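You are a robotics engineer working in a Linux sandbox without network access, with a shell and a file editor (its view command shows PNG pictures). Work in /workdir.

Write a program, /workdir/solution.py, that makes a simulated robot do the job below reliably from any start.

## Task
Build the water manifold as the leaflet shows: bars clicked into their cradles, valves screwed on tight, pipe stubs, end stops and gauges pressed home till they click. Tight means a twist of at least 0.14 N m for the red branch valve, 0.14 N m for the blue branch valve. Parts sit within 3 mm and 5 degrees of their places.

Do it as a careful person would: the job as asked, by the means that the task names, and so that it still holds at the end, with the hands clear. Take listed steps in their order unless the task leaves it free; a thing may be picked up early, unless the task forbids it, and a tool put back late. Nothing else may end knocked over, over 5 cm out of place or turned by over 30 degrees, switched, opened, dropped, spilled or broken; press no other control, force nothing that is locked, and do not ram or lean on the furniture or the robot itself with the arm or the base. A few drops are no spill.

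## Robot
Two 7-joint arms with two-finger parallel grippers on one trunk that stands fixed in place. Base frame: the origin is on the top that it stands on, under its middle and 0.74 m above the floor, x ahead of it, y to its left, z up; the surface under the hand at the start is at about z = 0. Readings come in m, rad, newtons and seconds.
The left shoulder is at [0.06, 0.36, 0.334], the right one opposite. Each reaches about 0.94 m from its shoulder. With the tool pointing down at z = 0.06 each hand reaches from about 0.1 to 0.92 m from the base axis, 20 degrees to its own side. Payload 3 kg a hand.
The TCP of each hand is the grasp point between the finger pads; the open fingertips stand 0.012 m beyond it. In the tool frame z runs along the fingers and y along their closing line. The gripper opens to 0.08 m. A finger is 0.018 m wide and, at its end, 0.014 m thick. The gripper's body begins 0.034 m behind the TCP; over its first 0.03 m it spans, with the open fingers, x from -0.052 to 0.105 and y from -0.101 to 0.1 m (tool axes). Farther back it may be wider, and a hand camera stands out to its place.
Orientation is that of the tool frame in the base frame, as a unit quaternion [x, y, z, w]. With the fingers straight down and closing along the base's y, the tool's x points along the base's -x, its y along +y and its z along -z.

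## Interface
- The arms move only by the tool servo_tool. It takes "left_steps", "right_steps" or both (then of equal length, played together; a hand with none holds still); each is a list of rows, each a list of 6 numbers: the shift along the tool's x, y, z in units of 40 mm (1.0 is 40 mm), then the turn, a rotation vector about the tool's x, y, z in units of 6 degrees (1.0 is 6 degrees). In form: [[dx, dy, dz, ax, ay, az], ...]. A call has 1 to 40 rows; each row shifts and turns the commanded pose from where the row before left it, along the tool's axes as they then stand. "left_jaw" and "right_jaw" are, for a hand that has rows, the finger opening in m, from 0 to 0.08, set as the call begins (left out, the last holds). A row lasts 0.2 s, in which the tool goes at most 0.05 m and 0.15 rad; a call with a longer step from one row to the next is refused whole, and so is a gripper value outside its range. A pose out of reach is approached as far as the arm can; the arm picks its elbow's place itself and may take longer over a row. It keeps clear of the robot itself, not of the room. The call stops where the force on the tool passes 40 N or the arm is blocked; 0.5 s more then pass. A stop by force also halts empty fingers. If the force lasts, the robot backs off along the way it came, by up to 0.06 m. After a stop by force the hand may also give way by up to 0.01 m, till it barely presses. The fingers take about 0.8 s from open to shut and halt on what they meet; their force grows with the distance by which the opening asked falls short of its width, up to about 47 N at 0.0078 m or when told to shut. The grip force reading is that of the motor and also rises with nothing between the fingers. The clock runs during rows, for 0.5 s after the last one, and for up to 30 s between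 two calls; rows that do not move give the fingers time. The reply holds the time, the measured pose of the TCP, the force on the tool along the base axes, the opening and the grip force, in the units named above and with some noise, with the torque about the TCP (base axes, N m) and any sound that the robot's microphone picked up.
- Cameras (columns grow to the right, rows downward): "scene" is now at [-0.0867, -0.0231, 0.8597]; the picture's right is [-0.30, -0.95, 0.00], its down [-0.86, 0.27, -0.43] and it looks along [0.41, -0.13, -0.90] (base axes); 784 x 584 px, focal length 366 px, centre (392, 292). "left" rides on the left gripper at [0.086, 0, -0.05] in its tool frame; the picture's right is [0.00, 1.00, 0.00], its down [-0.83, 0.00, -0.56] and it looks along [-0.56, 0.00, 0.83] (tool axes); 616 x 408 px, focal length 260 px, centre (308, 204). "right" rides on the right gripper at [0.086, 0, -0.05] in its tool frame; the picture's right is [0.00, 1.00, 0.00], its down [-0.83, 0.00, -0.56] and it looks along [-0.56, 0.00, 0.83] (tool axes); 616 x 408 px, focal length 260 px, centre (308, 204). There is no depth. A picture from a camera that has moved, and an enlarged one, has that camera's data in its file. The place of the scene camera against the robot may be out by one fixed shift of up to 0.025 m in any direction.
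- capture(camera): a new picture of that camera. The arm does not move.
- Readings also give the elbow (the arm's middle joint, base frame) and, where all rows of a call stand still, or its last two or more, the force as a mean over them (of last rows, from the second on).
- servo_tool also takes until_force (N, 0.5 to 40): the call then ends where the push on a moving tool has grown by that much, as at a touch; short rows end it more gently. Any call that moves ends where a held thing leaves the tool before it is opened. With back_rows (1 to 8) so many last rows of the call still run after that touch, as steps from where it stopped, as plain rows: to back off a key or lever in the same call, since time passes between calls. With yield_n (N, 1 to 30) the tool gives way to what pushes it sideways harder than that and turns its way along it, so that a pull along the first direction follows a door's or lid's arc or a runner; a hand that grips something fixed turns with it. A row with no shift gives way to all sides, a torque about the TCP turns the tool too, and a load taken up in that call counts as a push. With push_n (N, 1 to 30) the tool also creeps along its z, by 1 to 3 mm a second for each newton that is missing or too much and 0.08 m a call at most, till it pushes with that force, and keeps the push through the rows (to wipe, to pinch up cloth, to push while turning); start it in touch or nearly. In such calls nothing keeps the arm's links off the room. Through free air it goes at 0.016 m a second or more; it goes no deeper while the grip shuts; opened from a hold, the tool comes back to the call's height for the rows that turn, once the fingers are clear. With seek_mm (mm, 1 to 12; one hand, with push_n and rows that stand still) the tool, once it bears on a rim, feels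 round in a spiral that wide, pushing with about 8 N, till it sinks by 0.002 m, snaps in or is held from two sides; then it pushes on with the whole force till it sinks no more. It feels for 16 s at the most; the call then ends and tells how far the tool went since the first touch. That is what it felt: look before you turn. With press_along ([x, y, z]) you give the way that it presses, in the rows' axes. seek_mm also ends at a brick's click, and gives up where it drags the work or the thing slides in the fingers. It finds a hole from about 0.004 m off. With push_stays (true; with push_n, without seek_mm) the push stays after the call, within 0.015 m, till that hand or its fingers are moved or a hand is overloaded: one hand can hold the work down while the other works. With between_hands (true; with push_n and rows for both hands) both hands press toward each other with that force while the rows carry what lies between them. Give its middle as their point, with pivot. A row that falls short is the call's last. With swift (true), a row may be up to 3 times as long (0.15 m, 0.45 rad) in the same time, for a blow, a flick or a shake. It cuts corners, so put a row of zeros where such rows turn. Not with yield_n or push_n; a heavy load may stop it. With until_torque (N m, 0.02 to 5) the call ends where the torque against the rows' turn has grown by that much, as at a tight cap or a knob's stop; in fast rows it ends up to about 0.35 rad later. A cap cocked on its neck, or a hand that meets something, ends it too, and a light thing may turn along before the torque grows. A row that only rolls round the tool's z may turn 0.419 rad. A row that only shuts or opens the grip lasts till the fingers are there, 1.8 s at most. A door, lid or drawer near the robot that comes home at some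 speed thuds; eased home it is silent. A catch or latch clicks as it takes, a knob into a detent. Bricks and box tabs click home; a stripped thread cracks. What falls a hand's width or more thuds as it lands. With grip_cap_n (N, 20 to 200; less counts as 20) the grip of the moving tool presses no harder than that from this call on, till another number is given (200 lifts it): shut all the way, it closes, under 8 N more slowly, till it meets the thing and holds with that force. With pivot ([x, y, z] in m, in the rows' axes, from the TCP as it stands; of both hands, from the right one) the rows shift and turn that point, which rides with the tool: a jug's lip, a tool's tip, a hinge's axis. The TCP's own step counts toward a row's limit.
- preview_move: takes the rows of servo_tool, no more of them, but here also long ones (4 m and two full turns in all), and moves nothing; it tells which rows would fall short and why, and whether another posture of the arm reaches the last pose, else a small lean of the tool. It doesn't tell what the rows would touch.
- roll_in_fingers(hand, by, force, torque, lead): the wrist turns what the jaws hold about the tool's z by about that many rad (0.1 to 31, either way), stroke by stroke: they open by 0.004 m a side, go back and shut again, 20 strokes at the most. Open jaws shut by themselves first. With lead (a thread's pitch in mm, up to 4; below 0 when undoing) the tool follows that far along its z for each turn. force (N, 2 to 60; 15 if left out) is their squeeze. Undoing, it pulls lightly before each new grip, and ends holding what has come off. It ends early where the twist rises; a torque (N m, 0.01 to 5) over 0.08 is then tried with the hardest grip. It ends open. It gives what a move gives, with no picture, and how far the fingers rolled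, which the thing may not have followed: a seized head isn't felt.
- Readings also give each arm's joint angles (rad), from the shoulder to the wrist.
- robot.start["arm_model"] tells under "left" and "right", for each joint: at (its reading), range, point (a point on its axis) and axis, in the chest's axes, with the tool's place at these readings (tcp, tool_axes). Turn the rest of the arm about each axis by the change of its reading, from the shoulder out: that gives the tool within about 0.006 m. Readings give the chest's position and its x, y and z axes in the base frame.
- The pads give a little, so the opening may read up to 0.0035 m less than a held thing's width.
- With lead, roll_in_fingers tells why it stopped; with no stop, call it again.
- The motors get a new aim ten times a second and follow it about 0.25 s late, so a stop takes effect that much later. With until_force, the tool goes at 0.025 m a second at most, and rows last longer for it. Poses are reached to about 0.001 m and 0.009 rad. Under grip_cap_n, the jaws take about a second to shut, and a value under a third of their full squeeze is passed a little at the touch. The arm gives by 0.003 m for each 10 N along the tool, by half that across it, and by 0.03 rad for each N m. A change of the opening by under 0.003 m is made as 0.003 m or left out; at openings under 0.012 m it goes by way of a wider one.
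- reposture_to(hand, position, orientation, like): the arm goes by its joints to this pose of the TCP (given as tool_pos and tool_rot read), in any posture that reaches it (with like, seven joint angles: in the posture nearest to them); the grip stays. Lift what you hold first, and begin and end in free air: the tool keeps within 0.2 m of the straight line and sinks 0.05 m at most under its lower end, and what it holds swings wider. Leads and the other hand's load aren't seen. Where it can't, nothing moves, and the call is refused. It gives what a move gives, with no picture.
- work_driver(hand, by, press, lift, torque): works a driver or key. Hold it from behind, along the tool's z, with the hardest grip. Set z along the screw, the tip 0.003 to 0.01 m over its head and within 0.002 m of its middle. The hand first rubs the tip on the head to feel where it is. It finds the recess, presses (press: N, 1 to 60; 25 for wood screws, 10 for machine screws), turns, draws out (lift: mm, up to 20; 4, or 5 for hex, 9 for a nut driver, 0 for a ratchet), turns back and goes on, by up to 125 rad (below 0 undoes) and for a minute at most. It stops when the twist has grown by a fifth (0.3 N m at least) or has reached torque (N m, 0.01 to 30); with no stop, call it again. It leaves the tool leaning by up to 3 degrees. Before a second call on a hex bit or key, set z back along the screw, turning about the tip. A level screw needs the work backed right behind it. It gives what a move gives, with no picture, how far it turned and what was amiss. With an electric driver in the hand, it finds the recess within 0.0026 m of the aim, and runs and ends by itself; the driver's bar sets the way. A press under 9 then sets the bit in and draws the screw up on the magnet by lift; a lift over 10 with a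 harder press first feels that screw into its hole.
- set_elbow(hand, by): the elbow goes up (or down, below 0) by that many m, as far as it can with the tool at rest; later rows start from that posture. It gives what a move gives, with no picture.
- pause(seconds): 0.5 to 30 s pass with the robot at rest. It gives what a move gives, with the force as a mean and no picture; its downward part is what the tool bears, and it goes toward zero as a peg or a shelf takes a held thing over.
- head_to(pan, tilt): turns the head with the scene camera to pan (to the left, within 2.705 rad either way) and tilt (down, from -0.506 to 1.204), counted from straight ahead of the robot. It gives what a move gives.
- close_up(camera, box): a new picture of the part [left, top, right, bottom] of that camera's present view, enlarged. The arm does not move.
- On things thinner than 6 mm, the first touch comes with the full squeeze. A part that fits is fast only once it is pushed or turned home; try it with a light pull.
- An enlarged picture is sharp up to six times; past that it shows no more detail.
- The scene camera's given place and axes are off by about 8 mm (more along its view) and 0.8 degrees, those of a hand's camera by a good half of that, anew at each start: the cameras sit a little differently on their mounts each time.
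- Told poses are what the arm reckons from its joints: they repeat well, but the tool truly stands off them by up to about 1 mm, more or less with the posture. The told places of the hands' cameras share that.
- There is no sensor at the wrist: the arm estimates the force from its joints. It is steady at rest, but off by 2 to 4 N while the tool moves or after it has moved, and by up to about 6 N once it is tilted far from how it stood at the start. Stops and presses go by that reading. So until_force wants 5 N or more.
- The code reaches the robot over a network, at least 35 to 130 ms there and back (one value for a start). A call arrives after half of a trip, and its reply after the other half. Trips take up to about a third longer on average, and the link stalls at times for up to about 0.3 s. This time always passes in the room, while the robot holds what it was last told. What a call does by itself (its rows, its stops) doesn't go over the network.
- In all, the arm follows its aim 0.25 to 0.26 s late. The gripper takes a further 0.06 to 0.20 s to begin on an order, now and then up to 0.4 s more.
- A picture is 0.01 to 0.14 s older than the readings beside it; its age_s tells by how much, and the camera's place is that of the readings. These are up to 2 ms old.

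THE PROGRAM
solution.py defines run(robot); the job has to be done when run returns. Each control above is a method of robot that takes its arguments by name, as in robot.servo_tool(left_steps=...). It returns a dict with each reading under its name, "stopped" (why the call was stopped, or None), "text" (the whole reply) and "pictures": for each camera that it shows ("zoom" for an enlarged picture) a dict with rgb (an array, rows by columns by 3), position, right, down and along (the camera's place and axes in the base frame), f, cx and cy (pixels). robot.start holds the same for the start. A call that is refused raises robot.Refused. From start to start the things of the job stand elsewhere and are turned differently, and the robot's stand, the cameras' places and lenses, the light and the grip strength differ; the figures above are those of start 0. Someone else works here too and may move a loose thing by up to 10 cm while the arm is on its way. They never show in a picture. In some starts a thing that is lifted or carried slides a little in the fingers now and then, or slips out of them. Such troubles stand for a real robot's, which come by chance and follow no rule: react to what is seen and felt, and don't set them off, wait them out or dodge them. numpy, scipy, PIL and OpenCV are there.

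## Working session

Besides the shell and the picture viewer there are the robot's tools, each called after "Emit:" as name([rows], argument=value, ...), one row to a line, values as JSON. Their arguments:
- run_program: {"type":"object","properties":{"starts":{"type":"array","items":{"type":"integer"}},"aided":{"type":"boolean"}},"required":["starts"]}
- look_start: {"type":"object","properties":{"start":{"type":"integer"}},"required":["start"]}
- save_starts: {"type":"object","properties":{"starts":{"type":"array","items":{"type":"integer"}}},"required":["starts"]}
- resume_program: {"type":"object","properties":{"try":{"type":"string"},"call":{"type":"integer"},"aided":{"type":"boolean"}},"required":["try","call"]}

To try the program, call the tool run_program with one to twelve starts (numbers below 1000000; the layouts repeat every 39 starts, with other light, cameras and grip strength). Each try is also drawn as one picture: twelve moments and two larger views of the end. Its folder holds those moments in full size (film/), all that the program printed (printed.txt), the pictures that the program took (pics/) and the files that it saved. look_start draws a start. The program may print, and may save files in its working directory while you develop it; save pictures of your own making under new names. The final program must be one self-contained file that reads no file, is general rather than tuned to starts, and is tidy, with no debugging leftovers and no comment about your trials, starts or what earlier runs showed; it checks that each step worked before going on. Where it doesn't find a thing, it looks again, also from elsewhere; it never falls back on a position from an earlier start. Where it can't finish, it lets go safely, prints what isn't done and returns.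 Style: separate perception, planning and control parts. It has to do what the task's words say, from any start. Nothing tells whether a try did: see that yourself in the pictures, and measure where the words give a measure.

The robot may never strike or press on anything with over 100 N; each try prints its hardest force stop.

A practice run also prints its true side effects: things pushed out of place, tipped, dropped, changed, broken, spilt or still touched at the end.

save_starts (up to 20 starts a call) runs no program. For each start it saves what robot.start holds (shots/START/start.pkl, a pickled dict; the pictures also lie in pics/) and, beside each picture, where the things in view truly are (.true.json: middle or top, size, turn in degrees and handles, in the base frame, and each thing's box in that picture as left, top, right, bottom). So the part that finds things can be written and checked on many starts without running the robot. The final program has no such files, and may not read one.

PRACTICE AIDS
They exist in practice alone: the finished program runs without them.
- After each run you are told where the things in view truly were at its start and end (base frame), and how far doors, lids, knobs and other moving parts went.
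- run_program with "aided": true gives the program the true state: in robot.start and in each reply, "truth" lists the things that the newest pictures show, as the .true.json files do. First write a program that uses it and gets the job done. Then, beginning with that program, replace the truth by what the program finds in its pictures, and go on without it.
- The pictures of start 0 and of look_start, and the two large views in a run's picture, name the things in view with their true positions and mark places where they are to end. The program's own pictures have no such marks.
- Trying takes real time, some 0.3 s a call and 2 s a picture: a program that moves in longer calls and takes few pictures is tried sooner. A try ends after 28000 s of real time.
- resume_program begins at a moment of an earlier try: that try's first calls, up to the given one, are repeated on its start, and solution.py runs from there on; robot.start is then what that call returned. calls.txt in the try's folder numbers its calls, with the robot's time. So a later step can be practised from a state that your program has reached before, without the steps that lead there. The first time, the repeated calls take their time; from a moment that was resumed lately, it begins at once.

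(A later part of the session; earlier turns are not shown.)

```bash
cd /workdir; cat src/48_plan.py src/62_pilot.py
```

```text
# ======================================================================================
# Planning: the leaflet's steps, and the moves that take a part to its place
# ======================================================================================

# How far each part's lower end lies under the rim of what it goes on, when it is home.
DEPTHS = {"bar": 15.5 * MM, "valve": STUD_TOP - BAR_TOP, "short stub": 20 * MM, "long stub": 20 * MM,
          "end stop": 19.5 * MM, "gauge": 19.5 * MM}
PICK_LIFT = 0.07
# Where a bar may be pressed, the best first: on a stud or between two.
BAR_SPOTS = [(x * MM, y * MM, BAR_TOP if x % 80 else STUD_TOP) for x, y in
             ((0, 0), (40, 8), (40, -8), (-40, 8), (-40, -8), (80, 0), (-80, 0))]


@dataclass(eq=False)
class Place:
    """Where a part belongs, on which other place, and how far that step has got."""
    part: Thing
    base: object = None  # the place under it; a bar has none
    clicks: int = 0  # the count of clicks at which the part is home
    turns: float = 0.0  # how far it has been screwed
    tight: bool = False
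    done: bool = False

    @property
    def bar(self):
        return self.base.bar if self.base else self.part

    @property
    def goals(self):
        """The poses that are as good as the part's own."""
        turns = {"bar": (0, np.pi), "valve": (0,)}.get(self.part.kind, ALL_ROUND)
        return self.part.pose @ spin(EZ, np.array(turns))


def leaflet_steps(board):
    """The places in the leaflet's order; the long stubs go at opposite ends of the two rows."""
    places = []

    def add(kind, colour, pose, base):
        places.append(Place(Thing(kind, colour, pose), base))
        return places[-1]
    for colour, x in reversed(ROWS.items()):
        bar = add("bar", colour, board.pose @ shift(x, 0, CRADLE_FLOOR) @ spin(EZ, np.pi / 2), None)
        for k in (-1, 0, 1):
            valve = add("valve", colour, bar.part.pose @ shift(k * STUD_PITCH, 0, BAR_TOP) @ spin(EZ, np.pi / 2), bar)
            kind = "long stub" if k == (1 if colour == RED else -1) else "short stub"
            stub = add(kind, colour, valve.part.pose @ shift(z=VALVE_TOP - DEPTHS[kind]), valve)
            cap = ("gauge", WHITE) if kind == "long stub" else ("end stop", BRASS)
            add(*cap, stub.part.pose @ shift(z=LENGTHS[kind] - DEPTHS[cap[0]]), stub)
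    return sorted(places, key=lambda p: list(DEPTHS).index(p.part.kind))


@dataclass
class Move:
    """One hand takes a thing and leaves it in a new pose; `way` is "mount", "carry" or "slide"."""
    thing: Thing
    grasp: Grasp
    pick: Station
    drop: Station
    way: str

    def __post_init__(self):
        self.hand = self.pick.hand
        self.target = self.drop.tool @ self.grasp.hold
        self.cost = self.grasp.cost + self.pick.cost + self.drop.cost


def unreadiness(pose):
    """How many quarter turns it takes to stand a thing up."""
    return int(pose[2, 2] < 0.8) + int(pose[2, 2] < -0.8)


def difference(thing, a, b):
    """How unlike two poses of a thing are; 1 stands for about 8 cm or 80 degrees."""
    angle = np.arccos(np.clip(a[:3, 2] @ b[:3, 2], -1, 1)) if thing.kind in ROUND else gap(a, b)[1]
    return 12 * np.linalg.norm(carry(a, thing.shape.middle) - carry(b, thing.shape.middle)) + 0.7 * angle


def varied(moves, count=3):
    """The best few of some moves that differ in where or how they leave a thing, and don't leave it as it is."""
    found = []
    for move in sorted(moves, key=lambda m: m.cost):
        if len(found) < count and difference(move.thing, move.target, move.thing.pose) > 0.5 and all(
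                difference(move.thing, move.target, m.target) > 1 for m in found):
            found.append(move)
    return found


def rested(thing, grasp, righted):
    """The tool pose that sets a thing down on the origin, turned toward upright or as it was; None if none does."""
    thing = Thing(thing.kind, thing.colour, grasp.tool @ grasp.hold)
    if not righted:
        turn = turn_onto(thing.pose[:3, :3] @ at_rest(thing.kind, thing.pose, 0)[2, :3], EZ)
    elif thing.axis[2] < -0.8:
        turn = spin(grasp.tool[:3, 1], np.copysign(80 * DEG, -grasp.tool[2, 0]))
    else:
        turn = turn_onto(thing.axis, EZ)
    closing = (turn @ grasp.tool)[:3, 1]
    if abs(closing[2]) > 0.1:
        if righted:
            return None
        turn = turn_onto(closing, closing * (1 - EZ)) @ turn  # the thing rolls into its rest by itself
    turn = spin(EZ, -heading((turn @ grasp.tool)[:3, 1])) @ turn
    tool, bottom = turn @ grasp.tool, carry(turn, thing.points)[:, 2].min()
    fall = max(bottom + TIP_GAP - carry(tool, Load(grasp.opening).shape.corners)[:, 2].min(), 0)
    stands = thing.kind != "end stop" and not unreadiness(turn @ thing.pose)
    if fall > (1 if stands else 6) * MM or lean_of(tool) > 70 * DEG:
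        return None
    return shift(*-carry(turn, thing.middle)[:2], fall - bottom) @ tool


class Workspace:
    """What one hand can do with one thing among the others."""

    def __init__(self, planner, hand, thing, others, cramped=False):
        self.planner, self.hand, self.thing, self.others, self.cramped = planner, hand, thing, others, cramped
        self.room = planner.room(hand, others)

    def picks(self):
        """The grasps that the hand can get to, with their stations, the best first."""
        room, found = self.planner.room(self.hand, self.others + [self.thing]), []
        ways = sorted(grasps(self.thing, self.cramped), key=lambda g: g.width)
        for opening, group in itertools.groupby(ways, lambda g: g.opening):
            group = list(group)
            found += zip(group, self.planner.stations(room, [g.tool for g in group], opening, PICK_LIFT))
        return sorted((p for p in found if p[1]), key=lambda p: p[0].cost + p[1].cost)

    def moves(self, options, lift, way):
        """Moves for a list of options, each a grasp, its station, the tool pose to end in, and a cost."""
        found = []
        for opening in {option[0].opening for option in options}:
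            group = [option for option in options if option[0].opening == opening]
            drops = self.planner.stations(self.room, [option[2] for option in group], opening, lift)
            for (grasp, pick, _, cost), drop in zip(group, drops):
                if drop:
                    drop.cost += cost
                    found.append(Move(self.thing, grasp, pick, drop, way))
        return found

    def mountings(self, place, most_lean):
        picks = [(grasp, pick) for grasp, pick in self.picks if grasp.lifts]
        if self.thing.kind in ROUND:  # of the grasps that hold it alike, the best will do
            holds = [tuple(grasp.hold[:3, 2:].round(3).ravel()) for grasp, _ in picks]
            picks = [picks[k] for k, hold in enumerate(holds) if holds.index(hold) == k]
        options = [(grasp, pick, tool, 5 * lean_of(tool)) for grasp, pick in picks
                   for tool in place.goals @ inverse(grasp.hold) if lean_of(tool) < most_lean and abs(tool[2, 1]) < 0.1]
        batches = (self.moves(options[k:k + 72], DEPTHS[self.thing.kind] + 0.03, "mount") for k in range(0, 288, 72))
        return sorted(next(filter(None, batches), []), key=lambda m: m.cost)[:2]

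    def spots(self, fitters, count=8):
        """Open places in easy reach of this arm and of one that goes on from there, with their costs."""
        def stretch(arm):
            return ((np.linalg.norm(grid - arm.foot[:2], axis=1) - 0.45) / 0.2) ** 2
        scene = self.planner.scene
        grid = np.stack(np.meshgrid(*(np.arange(a, b, 0.02) for a, b in zip(*scene.bench))), -1).reshape(-1, 2)
        grid = grid[within(grid, scene.bench, 0.09) & (grid[:, 0] > 0.17)]
        free = KDTree(self.room.points[:, :2]).query(grid)[0]
        cost = 4 * np.exp(-(free - 0.04) / 0.04) + np.linalg.norm(grid - self.thing.middle[:2], axis=1)
        from_ends = np.abs(grid[:, 1:] - scene.bench[:, 1]).min(1)  # of the bench, where a thing could roll off
        cost += 2 * np.exp(-(from_ends - 0.09) / 0.07)
        cost += stretch(self.room.arm) + np.min([stretch(arm) for arm in fitters or [self.room.arm]], axis=0)
        cost[free < 0.04] = np.inf
        found = []
        while len(found) < count and np.isfinite(cost.min()):
            found.append((np.r_[grid[cost.argmin()], 0], cost.min()))
            cost[np.linalg.norm(grid - found[-1][0][:2], axis=1) < 0.09] = np.inf
        if self.thing.kind == "bar" and fitters:
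            found += [(carry(scene.board.pose, (0, y, BOARD_TOP)), 2.0) for y in (0, 0.04, -0.04)]
        return found

    def set_downs(self, righted, fitters):
        rests = [(grasp, pick, rested(self.thing, grasp, righted)) for grasp, pick in self.picks if grasp.lifts]
        rests = [(*r, 15 * max(lean_of(r[2]) - 56 * DEG, 0)) for r in rests if r[2] is not None]
        options, spots = [], self.spots(fitters) if rests else []
        for grasp, pick, rest, steep in sorted(rests, key=lambda r: r[0].cost + r[1].cost + r[3])[:4]:
            points = Load(grasp.opening, self.thing, grasp.hold).points
            for (spot, cost), yaw in itertools.product(spots, ALL_ROUND[::2]):
                tool = shift(*spot) @ spin(EZ, yaw) @ rest
                placed = carry(tool, points)
                free = self.room.nearest(placed[placed[:, 2] > spot[2] * 2.2], 0.06).min()
                if free > 0.012 and within(placed, self.room.bench, 0.04).all():
                    options.append((grasp, pick, tool, steep + cost + 2 * np.exp(-(free - 0.012) / 0.015)))
        return varied(self.moves(options, 0.05, "carry"))

    def slides(self):
        """Moves that pull the thing along the bench into the open."""
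        options, arm = [], self.room.arm
        for grasp, pick in self.picks[:2]:
            load = Load(grasp.width, self.thing, grasp.hold)
            steps = np.array([(d * flat(a), turn) for d in (0.05, 0.1, 0.16) for a in ALL_ROUND[::2]
                              for turn in (0, 0.5, -0.5)], dtype=object)
            offsets, turns = np.stack(steps[:, 0]), steps[:, 1].astype(float)
            q, ok = np.tile(pick.low, (len(steps), 1)), np.ones(len(steps), bool)
            least = min(self.room.nearest(self.thing.points).min() - 1 * MM, 6 * MM)
            for share in np.linspace(0, 1, 13)[1:]:
                tools = frame(p=share * offsets) @ spin(EZ, share * turns, grasp.tool[:3, 3]) @ grasp.tool
                q, reached = arm.follow(q, tools)
                points = carry(tools, load.points)
                free = self.room.nearest(points).min(1)
                ok &= reached & (arm.margin(q) > 0.02) & (self.room.link_clearance(q, load) > 0) & (free > least)
                ok &= (self.room.hand_clearance(tools, load)[0] > 2 * MM) & within(points, self.room.bench, 0.02).all(1)
            options += [(grasp, pick, tool, 4 * np.exp(-room / 0.015)) for tool, room in zip(tools[ok], free[ok])]
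        return varied(self.moves(options, 0.05, "slide"), 4)

    def passable(self, move):
        """Whether the thing can be taken from the one station to the other."""
        load = Load(move.grasp.width, move.thing, move.grasp.hold)
        return move.way == "slide" or Router(self.room, load, move.pick.posture, move.drop.posture).route() is not None


class Planner:
    """Chooses the next move from what is known of the room."""

    def __init__(self, arms, scene, posture_of):
        self.arms, self.scene, self.posture_of = arms, scene, posture_of
        self.shunned = []  # stations that did not work out

    def room(self, hand, things):
        return Room(self.arms[hand], things, self.arms[other(hand)].balls(PARKS), self.scene.bench)

    def stations(self, room, tools, opening, lift):
        """Stations for some tool poses; those near ones that did not work out cost more, and in the end drop out."""
        def marked(station):
            gaps = [gap(station.tool, bad.tool) for bad in self.shunned if bad.hand == station.hand]
            failures = sum(distance < 0.03 and angle < 0.5 for distance, angle in gaps)
            return replace(station, cost=station.cost + 3 * failures) if failures < 4 else None
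        found = stations(room, np.array(tools).reshape(-1, 4, 4), Load(opening), lift, self.posture_of(room.arm.hand))
        return [station and marked(station) for station in found]

    def over(self, point, others, opening, tilt=np.eye(4), lift=0.05):
        """For each hand, its stations all round a point: straight down at it, or tilted from there."""
        tools = frame(pointing_down(ALL_ROUND), point) @ tilt
        return {hand: list(filter(None, self.stations(self.room(hand, others), tools, opening, lift)))
                for hand in HANDS}

    def pressing_station(self, part):
        """A station where the tips of the shut fingers bear on a mounted part; None if there is none."""
        spots, best = BAR_SPOTS if part.kind == "bar" else [part.shape.corners[:, 2].max() * EZ], None
        for spot, lean in itertools.product(spots, np.array([0, 20, 40, 50]) * DEG):
            extra = 50 * abs(spot[0]) + 3 * lean
            if best is None or extra < best.cost:
                on_tips = spin(EY, lean) @ shift(9 * MM * (lean > 0), 0, -12 * MM)
                found = self.over(carry(part.pose, spot), without(self.scene.things, part), 0.0, on_tips)
                best = cheapest([best] + [replace(s, cost=s.cost + extra) for s in itertools.chain(*found.values())])
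        return best

    def free_roll(self, station, opening):
        """How far a hand can roll back and on at a station, by its last joint alone."""
        room, load = self.room(station.hand, self.scene.things), Load(opening)
        arm, rolls = room.arm, np.arange(-60, 61) * 5 * DEG
        q = station.low + np.outer(rolls, np.eye(7)[6] * (arm.axes[6] @ arm.tool[:3, 2]))
        clear = (q[:, 6] > arm.low[6] + 0.15) & (q[:, 6] < arm.high[6] - 0.15)
        clear[clear] = room.link_clearance(q[clear], load) > 0
        clear[clear] = np.isfinite(crowding(room, station.tool @ spin(EZ, rolls[clear]), load, station.lift))
        back, on = (np.argmin(np.r_[side, False]) for side in (clear[59::-1], clear[61:]))
        return rolls[60 - back], rolls[60 + on]

    def turning_station(self, point, opening):
        """A station over a point where a hand has room to roll, with that room; None if there is none."""
        for lift in (0.05, 0.025):
            found = self.over(point, self.scene.things, opening, lift=lift).values()
            handiest = [station for own in found for station in sorted(own, key=lambda s: s.cost)[:9:2]]
            options = [(station, *self.free_roll(station, opening)) for station in handiest]
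            options = [(station, back, on) for station, back, on in options if on - back > 79 * DEG]
            if options:
                return min(options, key=lambda o: o[0].cost + 10 / (o[2] - o[1]))
        return None

    def fitters(self, place, others):
        """The arms that can work at a place."""
        point = carry(place.part.pose, TOP_GRIPS[place.part.kind][0] * EZ)
        found = [self.over(point, others, 0.04, spin(EY, lean * DEG)) for lean in (0, 30)]
        return [self.arms[hand] for hand in HANDS if max(len(f[hand]) for f in found) > 3]

    def plan(self, thing, place, others, spare, patience=None, cramped=False):
        """The first move of a thing's way to its place, with up to `spare` moves that only shift it.

        Without a place, the thing is just put out of the way.
        """
        spaces = {hand: Workspace(self, hand, thing, others, cramped) for hand in HANDS}
        patience = patience or itertools.repeat(True, 24)

        def leads_on(move, left):
            floor = max(carry(move.target, thing.shape.corners)[:, 2].min(), 0)
            moved = Thing(thing.kind, thing.colour, at_rest(thing.kind, move.target, floor))
            return next(patience, False) and self.plan(moved, place, others, left, patience)

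        def first(moves_of, left=None):
            for move in sorted((m for space in spaces.values() for m in moves_of(space)), key=lambda m: m.cost):
                if spaces[move.hand].passable(move) and (left is None or not place or leads_on(move, left)):
                    return move
            return None
        heavy = thing.kind in ("bar", "valve")
        move = place and first(lambda space: space.mountings(place, (31 if heavy else 63) * DEG))
        if move or (standing(thing) and not spare):
            return move
        fitters = self.fitters(place, others) if place else []
        if not standing(thing) and thing.kind not in LENGTHS:
            move = first(lambda space: space.set_downs(True, fitters), spare)
        if not move and place and thing.kind == "bar":
            move = first(lambda space: space.mountings(place, 63 * DEG))
        if not move and spare:
            move = first(lambda space: space.set_downs(False, fitters), spare - 1) or first(Workspace.slides, spare - 1)
        return move

    def parts_for(self, place):
        """The loose parts that fit a place: first any that lie on the board, then the handiest."""
        def order(part):
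            return not self.scene.on_board(part), unreadiness(part.pose), np.linalg.norm(part.middle - wanted.middle)
        wanted = place.part
        return sorted((t for t in self.scene.loose if (t.kind, t.colour) == (wanted.kind, wanted.colour)), key=order)

    def next_move(self, place):
        """A move for the handiest part of the right kind, else one that clears a neighbour away."""
        parts = self.parts_for(place)

        def space(thing):
            gaps = [np.linalg.norm(thing.middle - part.middle) - part.shape.radius for part in parts]
            return min(gaps, default=np.inf) - thing.shape.radius
        neighbours = [t for t in self.scene.loose if t.kind != "rack" and t not in parts and space(t) < 0.06]
        neighbours.sort(key=lambda t: (t.racked, space(t)))
        strays = list(filter(self.scene.on_board, parts))
        tries = [(t, place, spare) for group in (strays, parts[len(strays):]) for spare in (0, 1, 2) for t in group]
        return self.first_of(tries + [(t, None, 1) for t in parts + neighbours])

    def first_of(self, tries):
        """The first move that any of some tries (thing, place, spare moves) leads to; cramped grasps come last."""
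        moves = (self.plan(thing, place, without(self.scene.things, thing), spare, cramped=cramped)
                 for cramped in (False, True) for thing, place, spare in tries)
        return next(filter(None, moves), None)

    def hemmed_in(self, places):
        """The loose parts by the board that the manifold will keep the hands from, once it has grown."""
        board, order = self.scene.board, list(DEPTHS)
        for thing in [t for t in self.scene.loose if t.kind in ("valve", "end stop", "gauge")]:
            if board.shape.distance(carry(inverse(board.pose), thing.points)).min() < 0.09:
                kinds = order[:order.index(thing.kind) + 1]
                built = self.scene.fixed + [p.part for p in places if p.part.kind in kinds]
                if not any(g.cost + s.cost < 8 for hand in HANDS for g, s in Workspace(self, hand, thing, built).picks):
                    yield thing


# ======================================================================================
# Control: getting about and looking round
# ======================================================================================

class Pilot:
    """Takes the hands to places along free ways, one at a time, and looks from there."""

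    def __init__(self, body):
        self.body = body
        self.scene = Scene([arm.foot for arm in body.arms.values()])
        self.cameras = {h: Camera(body.reading["pictures"][h], body.tool(h)) for h in HANDS}

    def room(self, hand, other_postures=None):
        arms, scene = self.body.arms, self.scene
        postures = self.body.posture(other(hand))[None] if other_postures is None else other_postures
        return Room(arms[hand], scene.things + scene.unseen, arms[other(hand)].balls(postures), scene.bench)

    def move(self, hand, posture, tool=None, load=None):
        load = load or Load(self.body.width(hand))
        route = Router(self.room(hand), load, self.body.posture(hand), posture).route()
        if route is None:
            raise OutOfReach(f"the {hand} arm has no free way")
        self.body.travel(hand, route, tool)

    def park(self, hand, posture=PARKS[0]):
        if np.abs(self.body.posture(hand) - posture).max() > 0.2:
            self.move(hand, posture)

    def make_room(self, station, load):
        """Parks the other arm in the nearest posture that leaves room at a station."""
        def room_left(park):
            free = self.room(station.hand, park[None]).link_clearance(np.array([station.low, station.posture]), load)
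            return min(free.min(), 10 * MM)
        idle = other(station.hand)
        parks = sorted(PARKS, key=lambda park: np.abs(park - self.body.posture(idle)).max())
        self.park(idle, max(parks, key=room_left))

    def go(self, station, load):
        self.make_room(station, load)
        self.move(station.hand, station.posture, station.hover, load)
        if station.lift and not self.body.reaches(station.hand, station.tool):
            raise OutOfReach(f"the {station.hand} hand can't get down there")

    def go_empty(self, station, opening):
        """Takes an empty hand to a station. Its fingers open only there, where they are known to have room."""
        body, hand = self.body, station.hand
        body.set_jaws(hand, min(opening, body.width(hand)))
        self.go(station, Load(body.width(hand)))
        body.set_jaws(hand, opening)

    def shot(self, hand, picture):
        own = self.body.balls(hand)[:len(ARM_BALLS)]
        return Shot(picture, self.body.tool(hand), self.body.width(hand), np.r_[own, self.body.balls(other(hand))])

    def reach(self, hand, tools):
        """Takes a hand to the handiest of some tool poses and opens it wide, if it can get to one."""
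        station = cheapest(stations(self.room(hand, PARKS), tools, Load(WIDE_OPEN), 0.0, self.body.posture(hand)))
        if station is None:
            return False
        try:
            self.go_empty(station, WIDE_OPEN)
        except Setback:
            return False
        self.body.rest()
        return True

    def shoot_over(self, hand, places, height=0.45):
        """Pictures straight down from above those of the places that the hand gets to."""
        return [self.shot(hand, self.body.fine_picture(hand)) for x, y in places
                if self.reach(hand, self.cameras[hand].overhead((x, y, height), ALL_ROUND))]

    def seek_board(self):
        """Looks down on the middle of the bench till the board is seen."""
        for hand, x, y in (("left", 0.33, 0.0), ("left", 0.3, 0.2), ("right", 0.3, -0.2), ("right", 0.4, 0.0)):
            camera = self.cameras[hand]
            for shot in self.shoot_over(hand, [(x, y)], 0.5):
                camera.cast = colour_cast([camera.view(shot)], (0.3, 0.0))
                board = find_board(camera.view(shot), self.scene.fixed)
                if board:
                    return board
        raise Setback("the board is nowhere to be seen")

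    def sweep(self, hand, offset=(0, 0)):
        """Pictures of one hand's half of the bench."""
        side, y = self.body.arms[hand].side, self.scene.board.middle[1]
        places = [(0.2, y + side * 0.12), (0.42, y + side * 0.12), (0.52, y + side * 0.42), (0.27, y + side * 0.45)]
        return self.shoot_over(hand, np.add(places + [(0.08, side * 0.62)] * int(side * y > -0.15), offset))

    def circle(self, hand):
        """Pictures of the board from all sides."""
        above = self.scene.board.middle + 0.15 * EZ
        return [self.shot(hand, self.body.picture(hand)) for yaw in ALL_ROUND[3::6]
                if self.reach(hand, frame(pointing_down(yaw + np.array([0, -20, 20]) * DEG), above))]

    def survey(self):
        """Finds the board, learns how the cameras sit, and finds all that is on the bench."""
        scene, wide, board_poses = self.scene, [], []
        scene.set_board(self.seek_board())
        for hand, camera in self.cameras.items():
            far, near = self.sweep(hand), self.circle(hand)
            wide += camera.calibrate(far, near, scene.board) if far else []
            board_poses.append(scene.board.pose)
        scene.board.pose = between(*board_poses, 2)[0]
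        leaflet = find_leaflet(wide, scene.board)
        scene.fixed += [leaflet] if leaflet else []
        scene.update(wide)
        scene.unseen = [] if leaflet else scene.unseen[1:]

    def look(self, hand, close=False):
        """What a hand's camera shows now; `close` adds an enlarged view of what is before the fingers."""
        self.body.rest()
        pictures = [self.body.picture(hand)]
        if close:
            h, w = pictures[0]["rgb"].shape[:2]
            pictures.append(self.body.picture(hand, (0.25 * w, 0.35 * h, 0.75 * w, 0.85 * h)))
        return [self.cameras[hand].view(self.shot(hand, picture)) for picture in pictures]

    def views_over(self, place):
        """Views down on a place from one side after the other, by whichever hand gets there."""
        hands = sorted(HANDS, key=lambda h: abs(np.linalg.norm(self.body.arms[h].foot - place) - 0.4))
        offsets = ((0, 0), (0.04, 0.11), (0.04, -0.11), (0.13, 0), (-0.1, 0), (0.2, 0))
        for hand, offset in itertools.product(hands, offsets):
            yield from map(self.cameras[hand].view, self.shoot_over(hand, [place[:2] + offset], 0.38))

    def look_over(self, place):
        """Looks down on the things round a place from three sides."""
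        views = list(itertools.islice(self.views_over(place), 3))
        self.scene.update(views, place, 0.22)
        self.scene.add_strays(views, place, 0.25)

    def look_everywhere(self, offset):
        """Looks the whole bench over for what is missing."""
        views = [camera.view(shot) for hand, camera in self.cameras.items() for shot in self.sweep(hand, offset)]
        self.scene.update(views)
        self.scene.add_strays(views)
```

```bash
cd /workdir; cat src/70_skills.py
```

```text
# ======================================================================================
# Control: handling the parts
# ======================================================================================

THREAD_TURNS = 3
THREAD_PUSH = 13  # N, to set a valve on the start of its thread
TOUCH = 6  # N, a force that is surely more than the reading's error
WEIGHTS = {"bar": 5.5, "valve": 2.0}  # N; the other parts weigh next to nothing
# A part that has gone in stands less than this above its place.
SUNK = {**dict.fromkeys(DEPTHS, 13 * MM), "bar": 3.5 * MM, "valve": 8.3 * MM}


class Astray(Setback):
    """A part is not where it was put."""

    def __init__(self, part):
        super().__init__(f"the {part} is not where it was put")
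        self.part = part


class Fitter:
    """Takes parts, sets them down, puts them on and presses them home."""

    def __init__(self, pilot, planner):
        self.pilot, self.planner = pilot, planner
        self.body, self.scene = pilot.body, pilot.scene
        self.move = self.hold = None  # the move whose part is in a hand, and how it sits there

    # --- Taking and leaving -----------------------------------------------------------

    def approach(self, move):
        """Goes over a part and looks; gives the tool pose to take it in, or None if things have changed."""
        hand, thing, planned = move.hand, move.thing, move.thing.pose
        self.pilot.go_empty(move.pick, move.grasp.opening)
        views = self.pilot.look(hand)
        self.scene.update(views, thing.middle, 0.1)
        if thing in self.scene.loose and not self.scene.confirm(thing, views):
            self.scene.loose.remove(thing)
        tool = thing.pose @ inverse(planned) @ move.grasp.tool
        distance, angle = gap(tool, move.grasp.tool)
        if thing in self.scene.loose and distance < 8 * MM and angle < 10 * DEG and np.isfinite(
                crowding(self.pilot.room(hand), tool[None], Load(move.grasp.opening), PICK_LIFT, 0.7 * MM)[0]):
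            return tool
        return None

    def lower(self, hand, tool, force=9):
        """Brings the tool gently to a pose; gives how far above it a touch stopped it."""
        stopped = self.body.glide(hand, tool, until_force=force)
        if stopped and self.body.tool(hand)[2, 3] - tool[2, 3] > 2 * MM:
            before = self.body.force(hand)[2]
            self.body.stay(hand, 2)
            if max(before, self.body.force(hand)[2]) < 3:
                stopped = self.body.glide(hand, tool, until_force=force)
        return max(self.body.tool(hand)[2, 3] - tool[2, 3], 0.0) if stopped else 0.0

    def lift(self, hand, height):
        return self.body.glide(hand, raised(self.body.aims[hand], height), step=0.012)

    def take(self, move, tool):
        body, hand = self.body, move.hand
        body.glide(hand, raised(tool, PICK_LIFT), still=1)
        if self.lower(hand, raised(tool, 1 * MM)) > 2 * MM:
            raise Setback(f"something is in the way to the {move.thing}")
        body.settle(hand, tool)
        off = (inverse(body.tool(hand)) @ tool)[:3, 3] * (1 - EY)
        body.stay(hand, jaw=0.0)
        if abs(body.width(hand) + 1 * MM - move.grasp.width) > 4.5 * MM:
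            body.stay(hand, jaw=move.grasp.opening)
            raise Setback(f"the fingers missed the {move.thing}")
        self.scene.loose.remove(move.thing)
        self.move, self.hold = move, shift(*off) @ move.grasp.hold
        if move.way != "slide":
            self.lift(hand, PICK_LIFT)
        self.check_grip()
        if move.way != "slide" and move.thing.kind == "bar":
            self.study_hold()

    def check_grip(self):
        if self.body.width(self.move.hand) < self.move.grasp.width - 9 * MM:
            raise Setback(f"the {self.move.thing} slipped out of the fingers")

    def held(self):
        return Thing(self.move.thing.kind, self.move.thing.colour, self.body.tool(self.move.hand) @ self.hold)

    def bring(self, station):
        self.pilot.go(station, Load(self.body.width(station.hand), self.move.thing, self.hold))
        self.check_grip()

    def study_hold(self):
        """Sees how the part sits in the fingers; gives the views."""
        hand = self.move.hand
        views = self.pilot.look(hand, close=True)
        self.check_grip()
        part = self.held()
        if fit_in_hand(part, self.body.tool(hand), self.body.width(hand), views, self.scene.things) > 0.2:
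            self.hold = inverse(self.body.tool(hand)) @ part.pose
        return views

    def release(self, lift):
        """Opens the fingers and raises the hand; gives the pose that the part was left in."""
        move, pose = self.move, self.held().pose
        self.body.stay(move.hand, jaw=move.grasp.opening)
        self.move = None
        self.lift(move.hand, lift)
        return pose

    def set_down(self, station, target):
        """Leaves the held part in a pose on the bench."""
        move, hand = self.move, self.move.hand
        self.bring(station)
        self.scene.update(self.study_hold(), target[:3, 3], 0.1, [self.held()])
        floor = carry(target, move.thing.shape.corners)[:, 2].min()
        for tool in [*between(station.tool, target @ inverse(self.hold), 3)[::-1], station.tool]:
            tool = raised(tool, floor - 0.5 * MM - carry(tool @ self.hold, move.thing.shape.corners)[:, 2].min())
            fall = 1 * MM - carry(tool, Load(move.grasp.opening).shape.corners)[:, 2].min()
            if fall <= 0:
                break
        tool = raised(tool, max(fall, 0))
        self.body.glide(hand, raised(tool, station.lift), still=1)
        zero = self.body.force(hand)
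        short = self.lower(hand, tool)
        self.check_grip()
        if short > 10 * MM and not (move.thing.racked and self.seek(hand, tool) < 10 * MM):
            raise Setback(f"something is where the {move.thing} was to go")
        self.bear(hand, zero, 1)
        self.leave(station.lift)

    def leave(self, lift):
        """Lets go of a part on the bench, and looks how it came to rest."""
        thing, hand = self.move.thing, self.move.hand
        thing.pose = self.release(lift)
        thing.pose = at_rest(thing.kind, thing.pose, BOARD_TOP * self.scene.on_board(thing))
        self.scene.loose.append(thing)
        if not self.scene.confirm(thing, self.pilot.look(hand)):
            self.scene.loose.remove(thing)
            self.pilot.look_over(thing.middle)

    def slide(self, move):
        stopped = self.body.glide(move.hand, raised(move.target @ inverse(self.hold), 0.5 * MM), step=0.008, turn=0.05,
                                  until_force=20)
        self.leave(move.drop.lift)
        if stopped:
            raise Setback(f"the {move.thing} would not slide")

    # --- Putting on -------------------------------------------------------------------

    def aim(self, place):
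        """Looks at the held part and at what it goes on; gives the tool pose that has the part home."""
        views, nominal = self.study_hold(), place.base.part if place.base else self.scene.board
        base = Thing(nominal.kind, nominal.colour, nominal.pose)
        turn = 0.0 if base.kind in ROUND else 0.1 if base.kind == "valve" else 0.004
        others = without(self.scene.things, nominal) + [self.held()]
        if fit(base, views, others, frame(p=base.middle), (1.5 * MM, 1.5 * MM, 0, 0, 0, turn)) < 0.15:
            base.pose = nominal.pose
            score, _, shown = agreement(base, views, others)
            if place.base and self.body.pops and score < -0.3 and shown > 0.2:
                raise Astray(nominal)
        moved = base.pose @ inverse(nominal.pose)
        if base.kind == "valve":  # how its lever stands doesn't matter to a stub
            moved = frame(p=base.pose[:3, 3] - nominal.pose[:3, 3])
        return moved @ self.move.target @ inverse(self.hold)

    def seek(self, hand, home):
        """Feels round for the hole; gives how far above home the tool then is."""
        tool = self.body.tool(hand)
        self.body.stay(hand, 3, push_n=10, seek_mm=5, press_along=(-tool[2, :3]).tolist())
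        return self.body.tool(hand)[2, 3] - home[2, 3]

    def feel_down(self, hand, zero, floor, least, force=TOUCH):
        """Lowers the tool till it bears on something or is this far over a floor; gives how far over it is.

        It gives way sideways, and takes shorter steps near the floor and in touch.
        """
        body = self.body
        for _ in range(24):
            excess, height = body.force(hand) - zero, body.tool(hand)[2, 3] - floor
            sideways = GIVE[:2] * excess[:2] * (np.linalg.norm(excess[:2]) > 4)
            step = 3 * MM if height > 5 * MM and excess[2] < 4 else 1.2 * MM
            if height < least or excess[2] > force or body.nudge(hand, (*sideways, -step)):
                break
        return body.tool(hand)[2, 3] - floor

    def put_on(self, place):
        """Lowers the held part into its place; gives the force reading of no touch, and the tool's home height."""
        body, hand, kind = self.body, self.move.hand, place.part.kind
        for height in DEPTHS[kind] + np.array([18, 5]) * MM:
            home = self.aim(place)
            if gap(home, self.move.drop.tool)[1] > 20 * DEG:
                raise Setback(f"the {place.part} has turned in the fingers")
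            stopped = body.glide(hand, raised(home, height), step=0.008, still=2, until_force=12)
            if stopped and gap(body.tool(hand), raised(home, height))[0] > 4 * MM:
                raise Setback(f"something is where the {place.part} was to go")
        body.settle(hand, raised(home, height))
        body.nudge(hand, -2 * MM * EZ)
        zero, level, floor = body.force(hand), body.moment(hand), home[2, 3]
        self.feel_down(hand, zero, floor, 8 * MM)
        borne_at = np.cross(EZ, body.moment(hand) - level)
        rim = 12 * MM if kind == "bar" else SUNK[kind]
        for least, force in ((-3 * MM, TOUCH), (rim, 2 * TOUCH), (-3 * MM, TOUCH)):  # a firmer push finds a chamfer
            height = self.feel_down(hand, zero, floor, least, force)
        if height > rim:
            self.seek(hand, home)
        if kind == "bar":
            along = place.part.pose[:3, 0]
            self.ease_in(hand, zero, floor, -np.copysign(1, borne_at @ along) * along)
        self.check_grip()
        return zero, floor

    def ease_in(self, hand, zero, floor, direction):
        """Draws a bar whose end rests on a cradle's wall along till it drops in: one way, then the other."""
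        for way, steps in ((direction, 5), (-direction, 9)):
            for _ in range(steps):
                if self.feel_down(hand, zero, floor, -3 * MM) < SUNK["bar"]:
                    return
                if (zero - self.body.force(hand)) @ way > 12 or self.body.nudge(hand, 1 * MM * way):
                    break

    def bear(self, hand, zero, wanted, clicks=np.inf):
        """Makes the hand press down with a force, giving way sideways, unless so many clicks are in before.

        It reckons with the stiffest arm when it eases off, so that it never pulls.
        """
        for _ in range(7):
            excess = self.body.force(hand) - zero - wanted * EZ
            settled = abs(excess[2]) < 2.5 and np.linalg.norm(excess[:2]) < 4
            give = GIVE * (1, 1, 0.4 if excess[2] > 0 else 0.7)
            if settled or self.body.clicks >= clicks or self.body.nudge(hand, give * excess):
                break

    def press(self, hand, zero, clicks, most=34):
        """Presses down harder and harder till so many clicks are in, and tells whether they are."""
        for wanted in np.linspace(12, most - zero[2], 6):
            self.bear(hand, zero, wanted, clicks)
        return self.body.clicks >= clicks

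    def mount(self, place):
        """Puts the held part on and lets go.

        Only a round part that has slid right in is clicked home in the hand: any other would strain the bar's catch.
        """
        body, hand, kind, lift = self.body, self.move.hand, place.part.kind, self.move.drop.lift
        self.bring(self.move.drop)
        clicks = body.clicks + (kind != "valve")
        for _ in range(3):
            zero, floor = self.put_on(place)
            height = body.tool(hand)[2, 3] - floor
            if height < SUNK[kind]:
                if kind == "valve":
                    self.bear(hand, zero, THREAD_PUSH)
                elif kind != "bar" and height < 4 * MM:
                    self.press(hand, zero, clicks)
                self.bear(hand, zero, WEIGHTS.get(kind, 3) + 4)
                place.clicks = clicks
                self.scene.mounted.append(place.part)
                self.release(lift)
                return
            self.lift(hand, floor + DEPTHS[kind] + 15 * MM - body.aims[hand][2, 3])
        raise Setback(f"the {place.part} does not go in")

    def press_home(self, part, clicks):
        """Presses on a mounted part with the shut fingers till so many clicks are in."""
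        body, station = self.body, self.planner.pressing_station(part)
        if station is None:
            raise OutOfReach(f"no hand gets over the {part}")
        hand = station.hand
        self.go(station, 0.0)
        self.lower(hand, raised(station.tool, SUNK[part.kind] + 7 * MM))
        body.nudge(hand, -2 * MM * EZ)
        zero = body.force(hand)
        there = self.feel_down(hand, zero, station.tool[2, 3], -6 * MM) > -5 * MM
        if there and not self.press(hand, zero, clicks, 37):
            body.nudge(hand, -3 * MM * EZ)
        self.lift(hand, station.hover[2, 3] - body.aims[hand][2, 3])
        if not there:
            raise Astray(part)

    def go(self, station, opening):
        """Takes an empty hand to a station, which is shunned from then on if that fails."""
        self.planner.shunned.append(station)
        self.pilot.go_empty(station, opening)
        self.planner.shunned.pop()


class Screwer:
    """Screws a valve down, stroke by stroke, by the flats of its neck.

    A tight valve forces the jaws apart as they turn on. That is felt, and it keeps the twist within bounds.
    The thread has whole turns, so the lever ends up the way it stood when the thread was started.
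    """
    HEIGHT, OPENING = VALVE_TOP + 6.5 * MM, 36 * MM  # there the jaws clear the lever of a valve not yet down
    SQUEEZE, LEAN = 28, 1.5 * MM  # N in the grip; how far the hand is pushed down against the arm's give
    LEG = 20 * DEG  # so far it turns between two readings of the jaws
    RISE = 6.3 * MM  # lifts a valve well off its thread, not off its stud
    START_LEEWAY, END_LEEWAY = 2.5 * DEG, 4.3 * DEG  # so far askew the lever may stand

    def __init__(self, fitter, place):
        self.fitter, self.body, self.place, self.valve = fitter, fitter.body, place, place.part
        found = fitter.planner.turning_station(carry(self.valve.pose, self.HEIGHT * EZ), self.OPENING)
        if found is None:
            raise OutOfReach(f"no hand has room to turn the {self.valve}")
        self.station, self.back, self.on = found
        self.hand, self.angle = self.station.hand, 0.0

    def roll(self, angle, offset=None):
        self.angle += angle
        return self.body.roll(self.hand, angle, offset)

    def study(self):
        """The valve on its stud, as the hand above sees it from both sides of its lever."""
        views, rated, valve = [], [], self.valve
        middle, aside = (self.back + self.on) / 2, np.array([35, -35]) * DEG
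        facing = middle + wrap(heading(self.station.tool[:3, 0]) - heading(valve.pose[:3, 0]) - middle)
        for angle in np.clip(facing, self.back + aside[0], self.on - aside[0]) + aside:
            self.roll(angle - self.angle)
            views += self.fitter.pilot.look(self.hand, close=True)[1:]
        others = without(self.fitter.scene.things, valve)
        for yaw in ALL_ROUND[::2]:
            seen = Thing(valve.kind, valve.colour, valve.pose @ shift(z=2 * MM) @ spin(EZ, yaw))
            rated.append((agreement(seen, views, others)[0], seen))
        seen = max(rated, key=lambda r: r[0])[1]
        fit(seen, views, others, seen.pose, (1 * MM, 1 * MM, 3 * MM, 0, 0, 0.3))
        if agreement(seen, views, others)[0] < 0.15 and not self.place.turns:
            raise Astray(valve)
        return seen

    def come_down(self, seen, angle):
        """Lowers the open jaws round the neck, square to the first pair of flats from a roll angle on."""
        body, hand = self.body, self.hand
        square = heading(body.aims[hand][:3, 0]) - heading(seen.pose[:3, 0]) - NECK_FLATS / 2
        self.roll(angle - self.angle + (square + self.angle - angle) % NECK_FLATS)
        tool = frame(pointing_down(heading(-body.aims[hand][:3, 0])), (*seen.pose[:2, 3], self.station.tool[2, 3]))
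        if self.fitter.lower(hand, tool) > 2 * MM:
            raise Setback(f"something is in the way to the {self.valve}")
        body.settle(hand, tool)

    def askew(self, seen):
        """By how much the lever has to turn clockwise to stand as the leaflet shows it."""
        return wrap(heading(seen.pose[:3, 0]) - heading(self.valve.pose[:3, 0]))

    def restart_thread(self, seen, turn):
        """Lifts the valve off the start of its thread, and sets it on again turned clockwise by an angle."""
        body, hand = self.body, self.hand
        self.come_down(seen, min(self.back + max(-turn, 0), self.on - NECK_FLATS))
        free = body.tool(hand)[:3, 3]
        body.stay(hand, jaw=0.0, grip_cap_n=self.SQUEEZE)
        gripped = body.tool(hand)[:3, 3]
        body.nudge(hand, (*(gripped - free)[:2], gripped[2] + self.RISE - body.aims[hand][2, 3]))
        self.roll(np.clip(self.angle + turn, self.back, self.on) - self.angle, np.zeros(3))
        body.nudge(hand, (2.5 * MM - self.RISE) * EZ)
        zero = body.force(hand)
        for push in (THREAD_PUSH, WEIGHTS["valve"] + 4):
            self.fitter.bear(hand, zero, push)
        body.stay(hand, jaw=self.OPENING, grip_cap_n=200)
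        self.fitter.lift(hand, self.station.lift)

    def set_lever(self):
        """Makes sure that a valve starts its thread with the lever right; gives it as it is then seen."""
        for tries_left in (2, 1, 0):
            seen = self.study()
            if self.place.turns or abs(self.askew(seen)) < self.START_LEEWAY or not tries_left:
                return seen
            self.restart_thread(seen, self.askew(seen))

    def stroke(self, way, most):
        """Grips the valve and turns it, following it, by some turns at most; tells whether it has met an end."""
        body, hand, widths, at_end = self.body, self.hand, [], False
        free, share = body.tool(hand)[:3, 3], way * self.LEG / (2 * np.pi)
        body.stay(hand, jaw=0.0, grip_cap_n=200 if self.place.tight else self.SQUEEZE)
        body.nudge(hand, -self.LEAN * EZ)
        while self.back <= self.angle + way * self.LEG <= self.on and len(widths) * abs(share) < most and not at_end:
            widths.append(body.width(hand))
            pulled = (body.tool(hand)[:3, 3] - free) * (1, 1, 0)
            free = free + pulled
            if self.roll(way * self.LEG, pulled):
                break
            at_end = body.width(hand) > min(widths) + 0.5 * MM
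        body.stay(hand, jaw=self.OPENING, grip_cap_n=200)
        body.nudge(hand, self.LEAN * EZ)
        self.place.turns += len(widths) * share
        return at_end

    def drive(self, seen, way):
        """Turns the valve clockwise if the way is 1, back and off its thread if it is -1; tells if it met an end."""
        place, first, at_end = self.place, self.back if way > 0 else self.on - NECK_FLATS, False
        last = place.turns + way * (THREAD_TURNS + 1)
        self.come_down(seen, first)
        while way * (last - place.turns) > 0 and not at_end:
            self.roll(-((self.angle - first) // NECK_FLATS) * NECK_FLATS)
            at_end = self.stroke(way, abs(last - place.turns))
            place.tight = False
        if way < 0 and place.turns < 0.5:
            place.turns = 0.0
        self.fitter.lift(self.hand, self.station.lift)
        return at_end

    def screw(self):
        """Screws the valve tight. If its thread took late and the lever ends askew, it undoes it and starts over."""
        place = self.place
        self.fitter.go(self.station, self.OPENING)
        for tries_left in (2, 1, 0):
            at_end = self.drive(self.set_lever(), 1)
            seen = self.study()
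            is_down = place.turns > THREAD_TURNS - 0.5 or seen.pose[2, 3] - self.valve.pose[2, 3] < 2 * MM
            place.tight = at_end and is_down
            if not place.tight or abs(self.askew(seen)) < self.END_LEEWAY or not tries_left:
                return
            self.drive(seen, -1)
```

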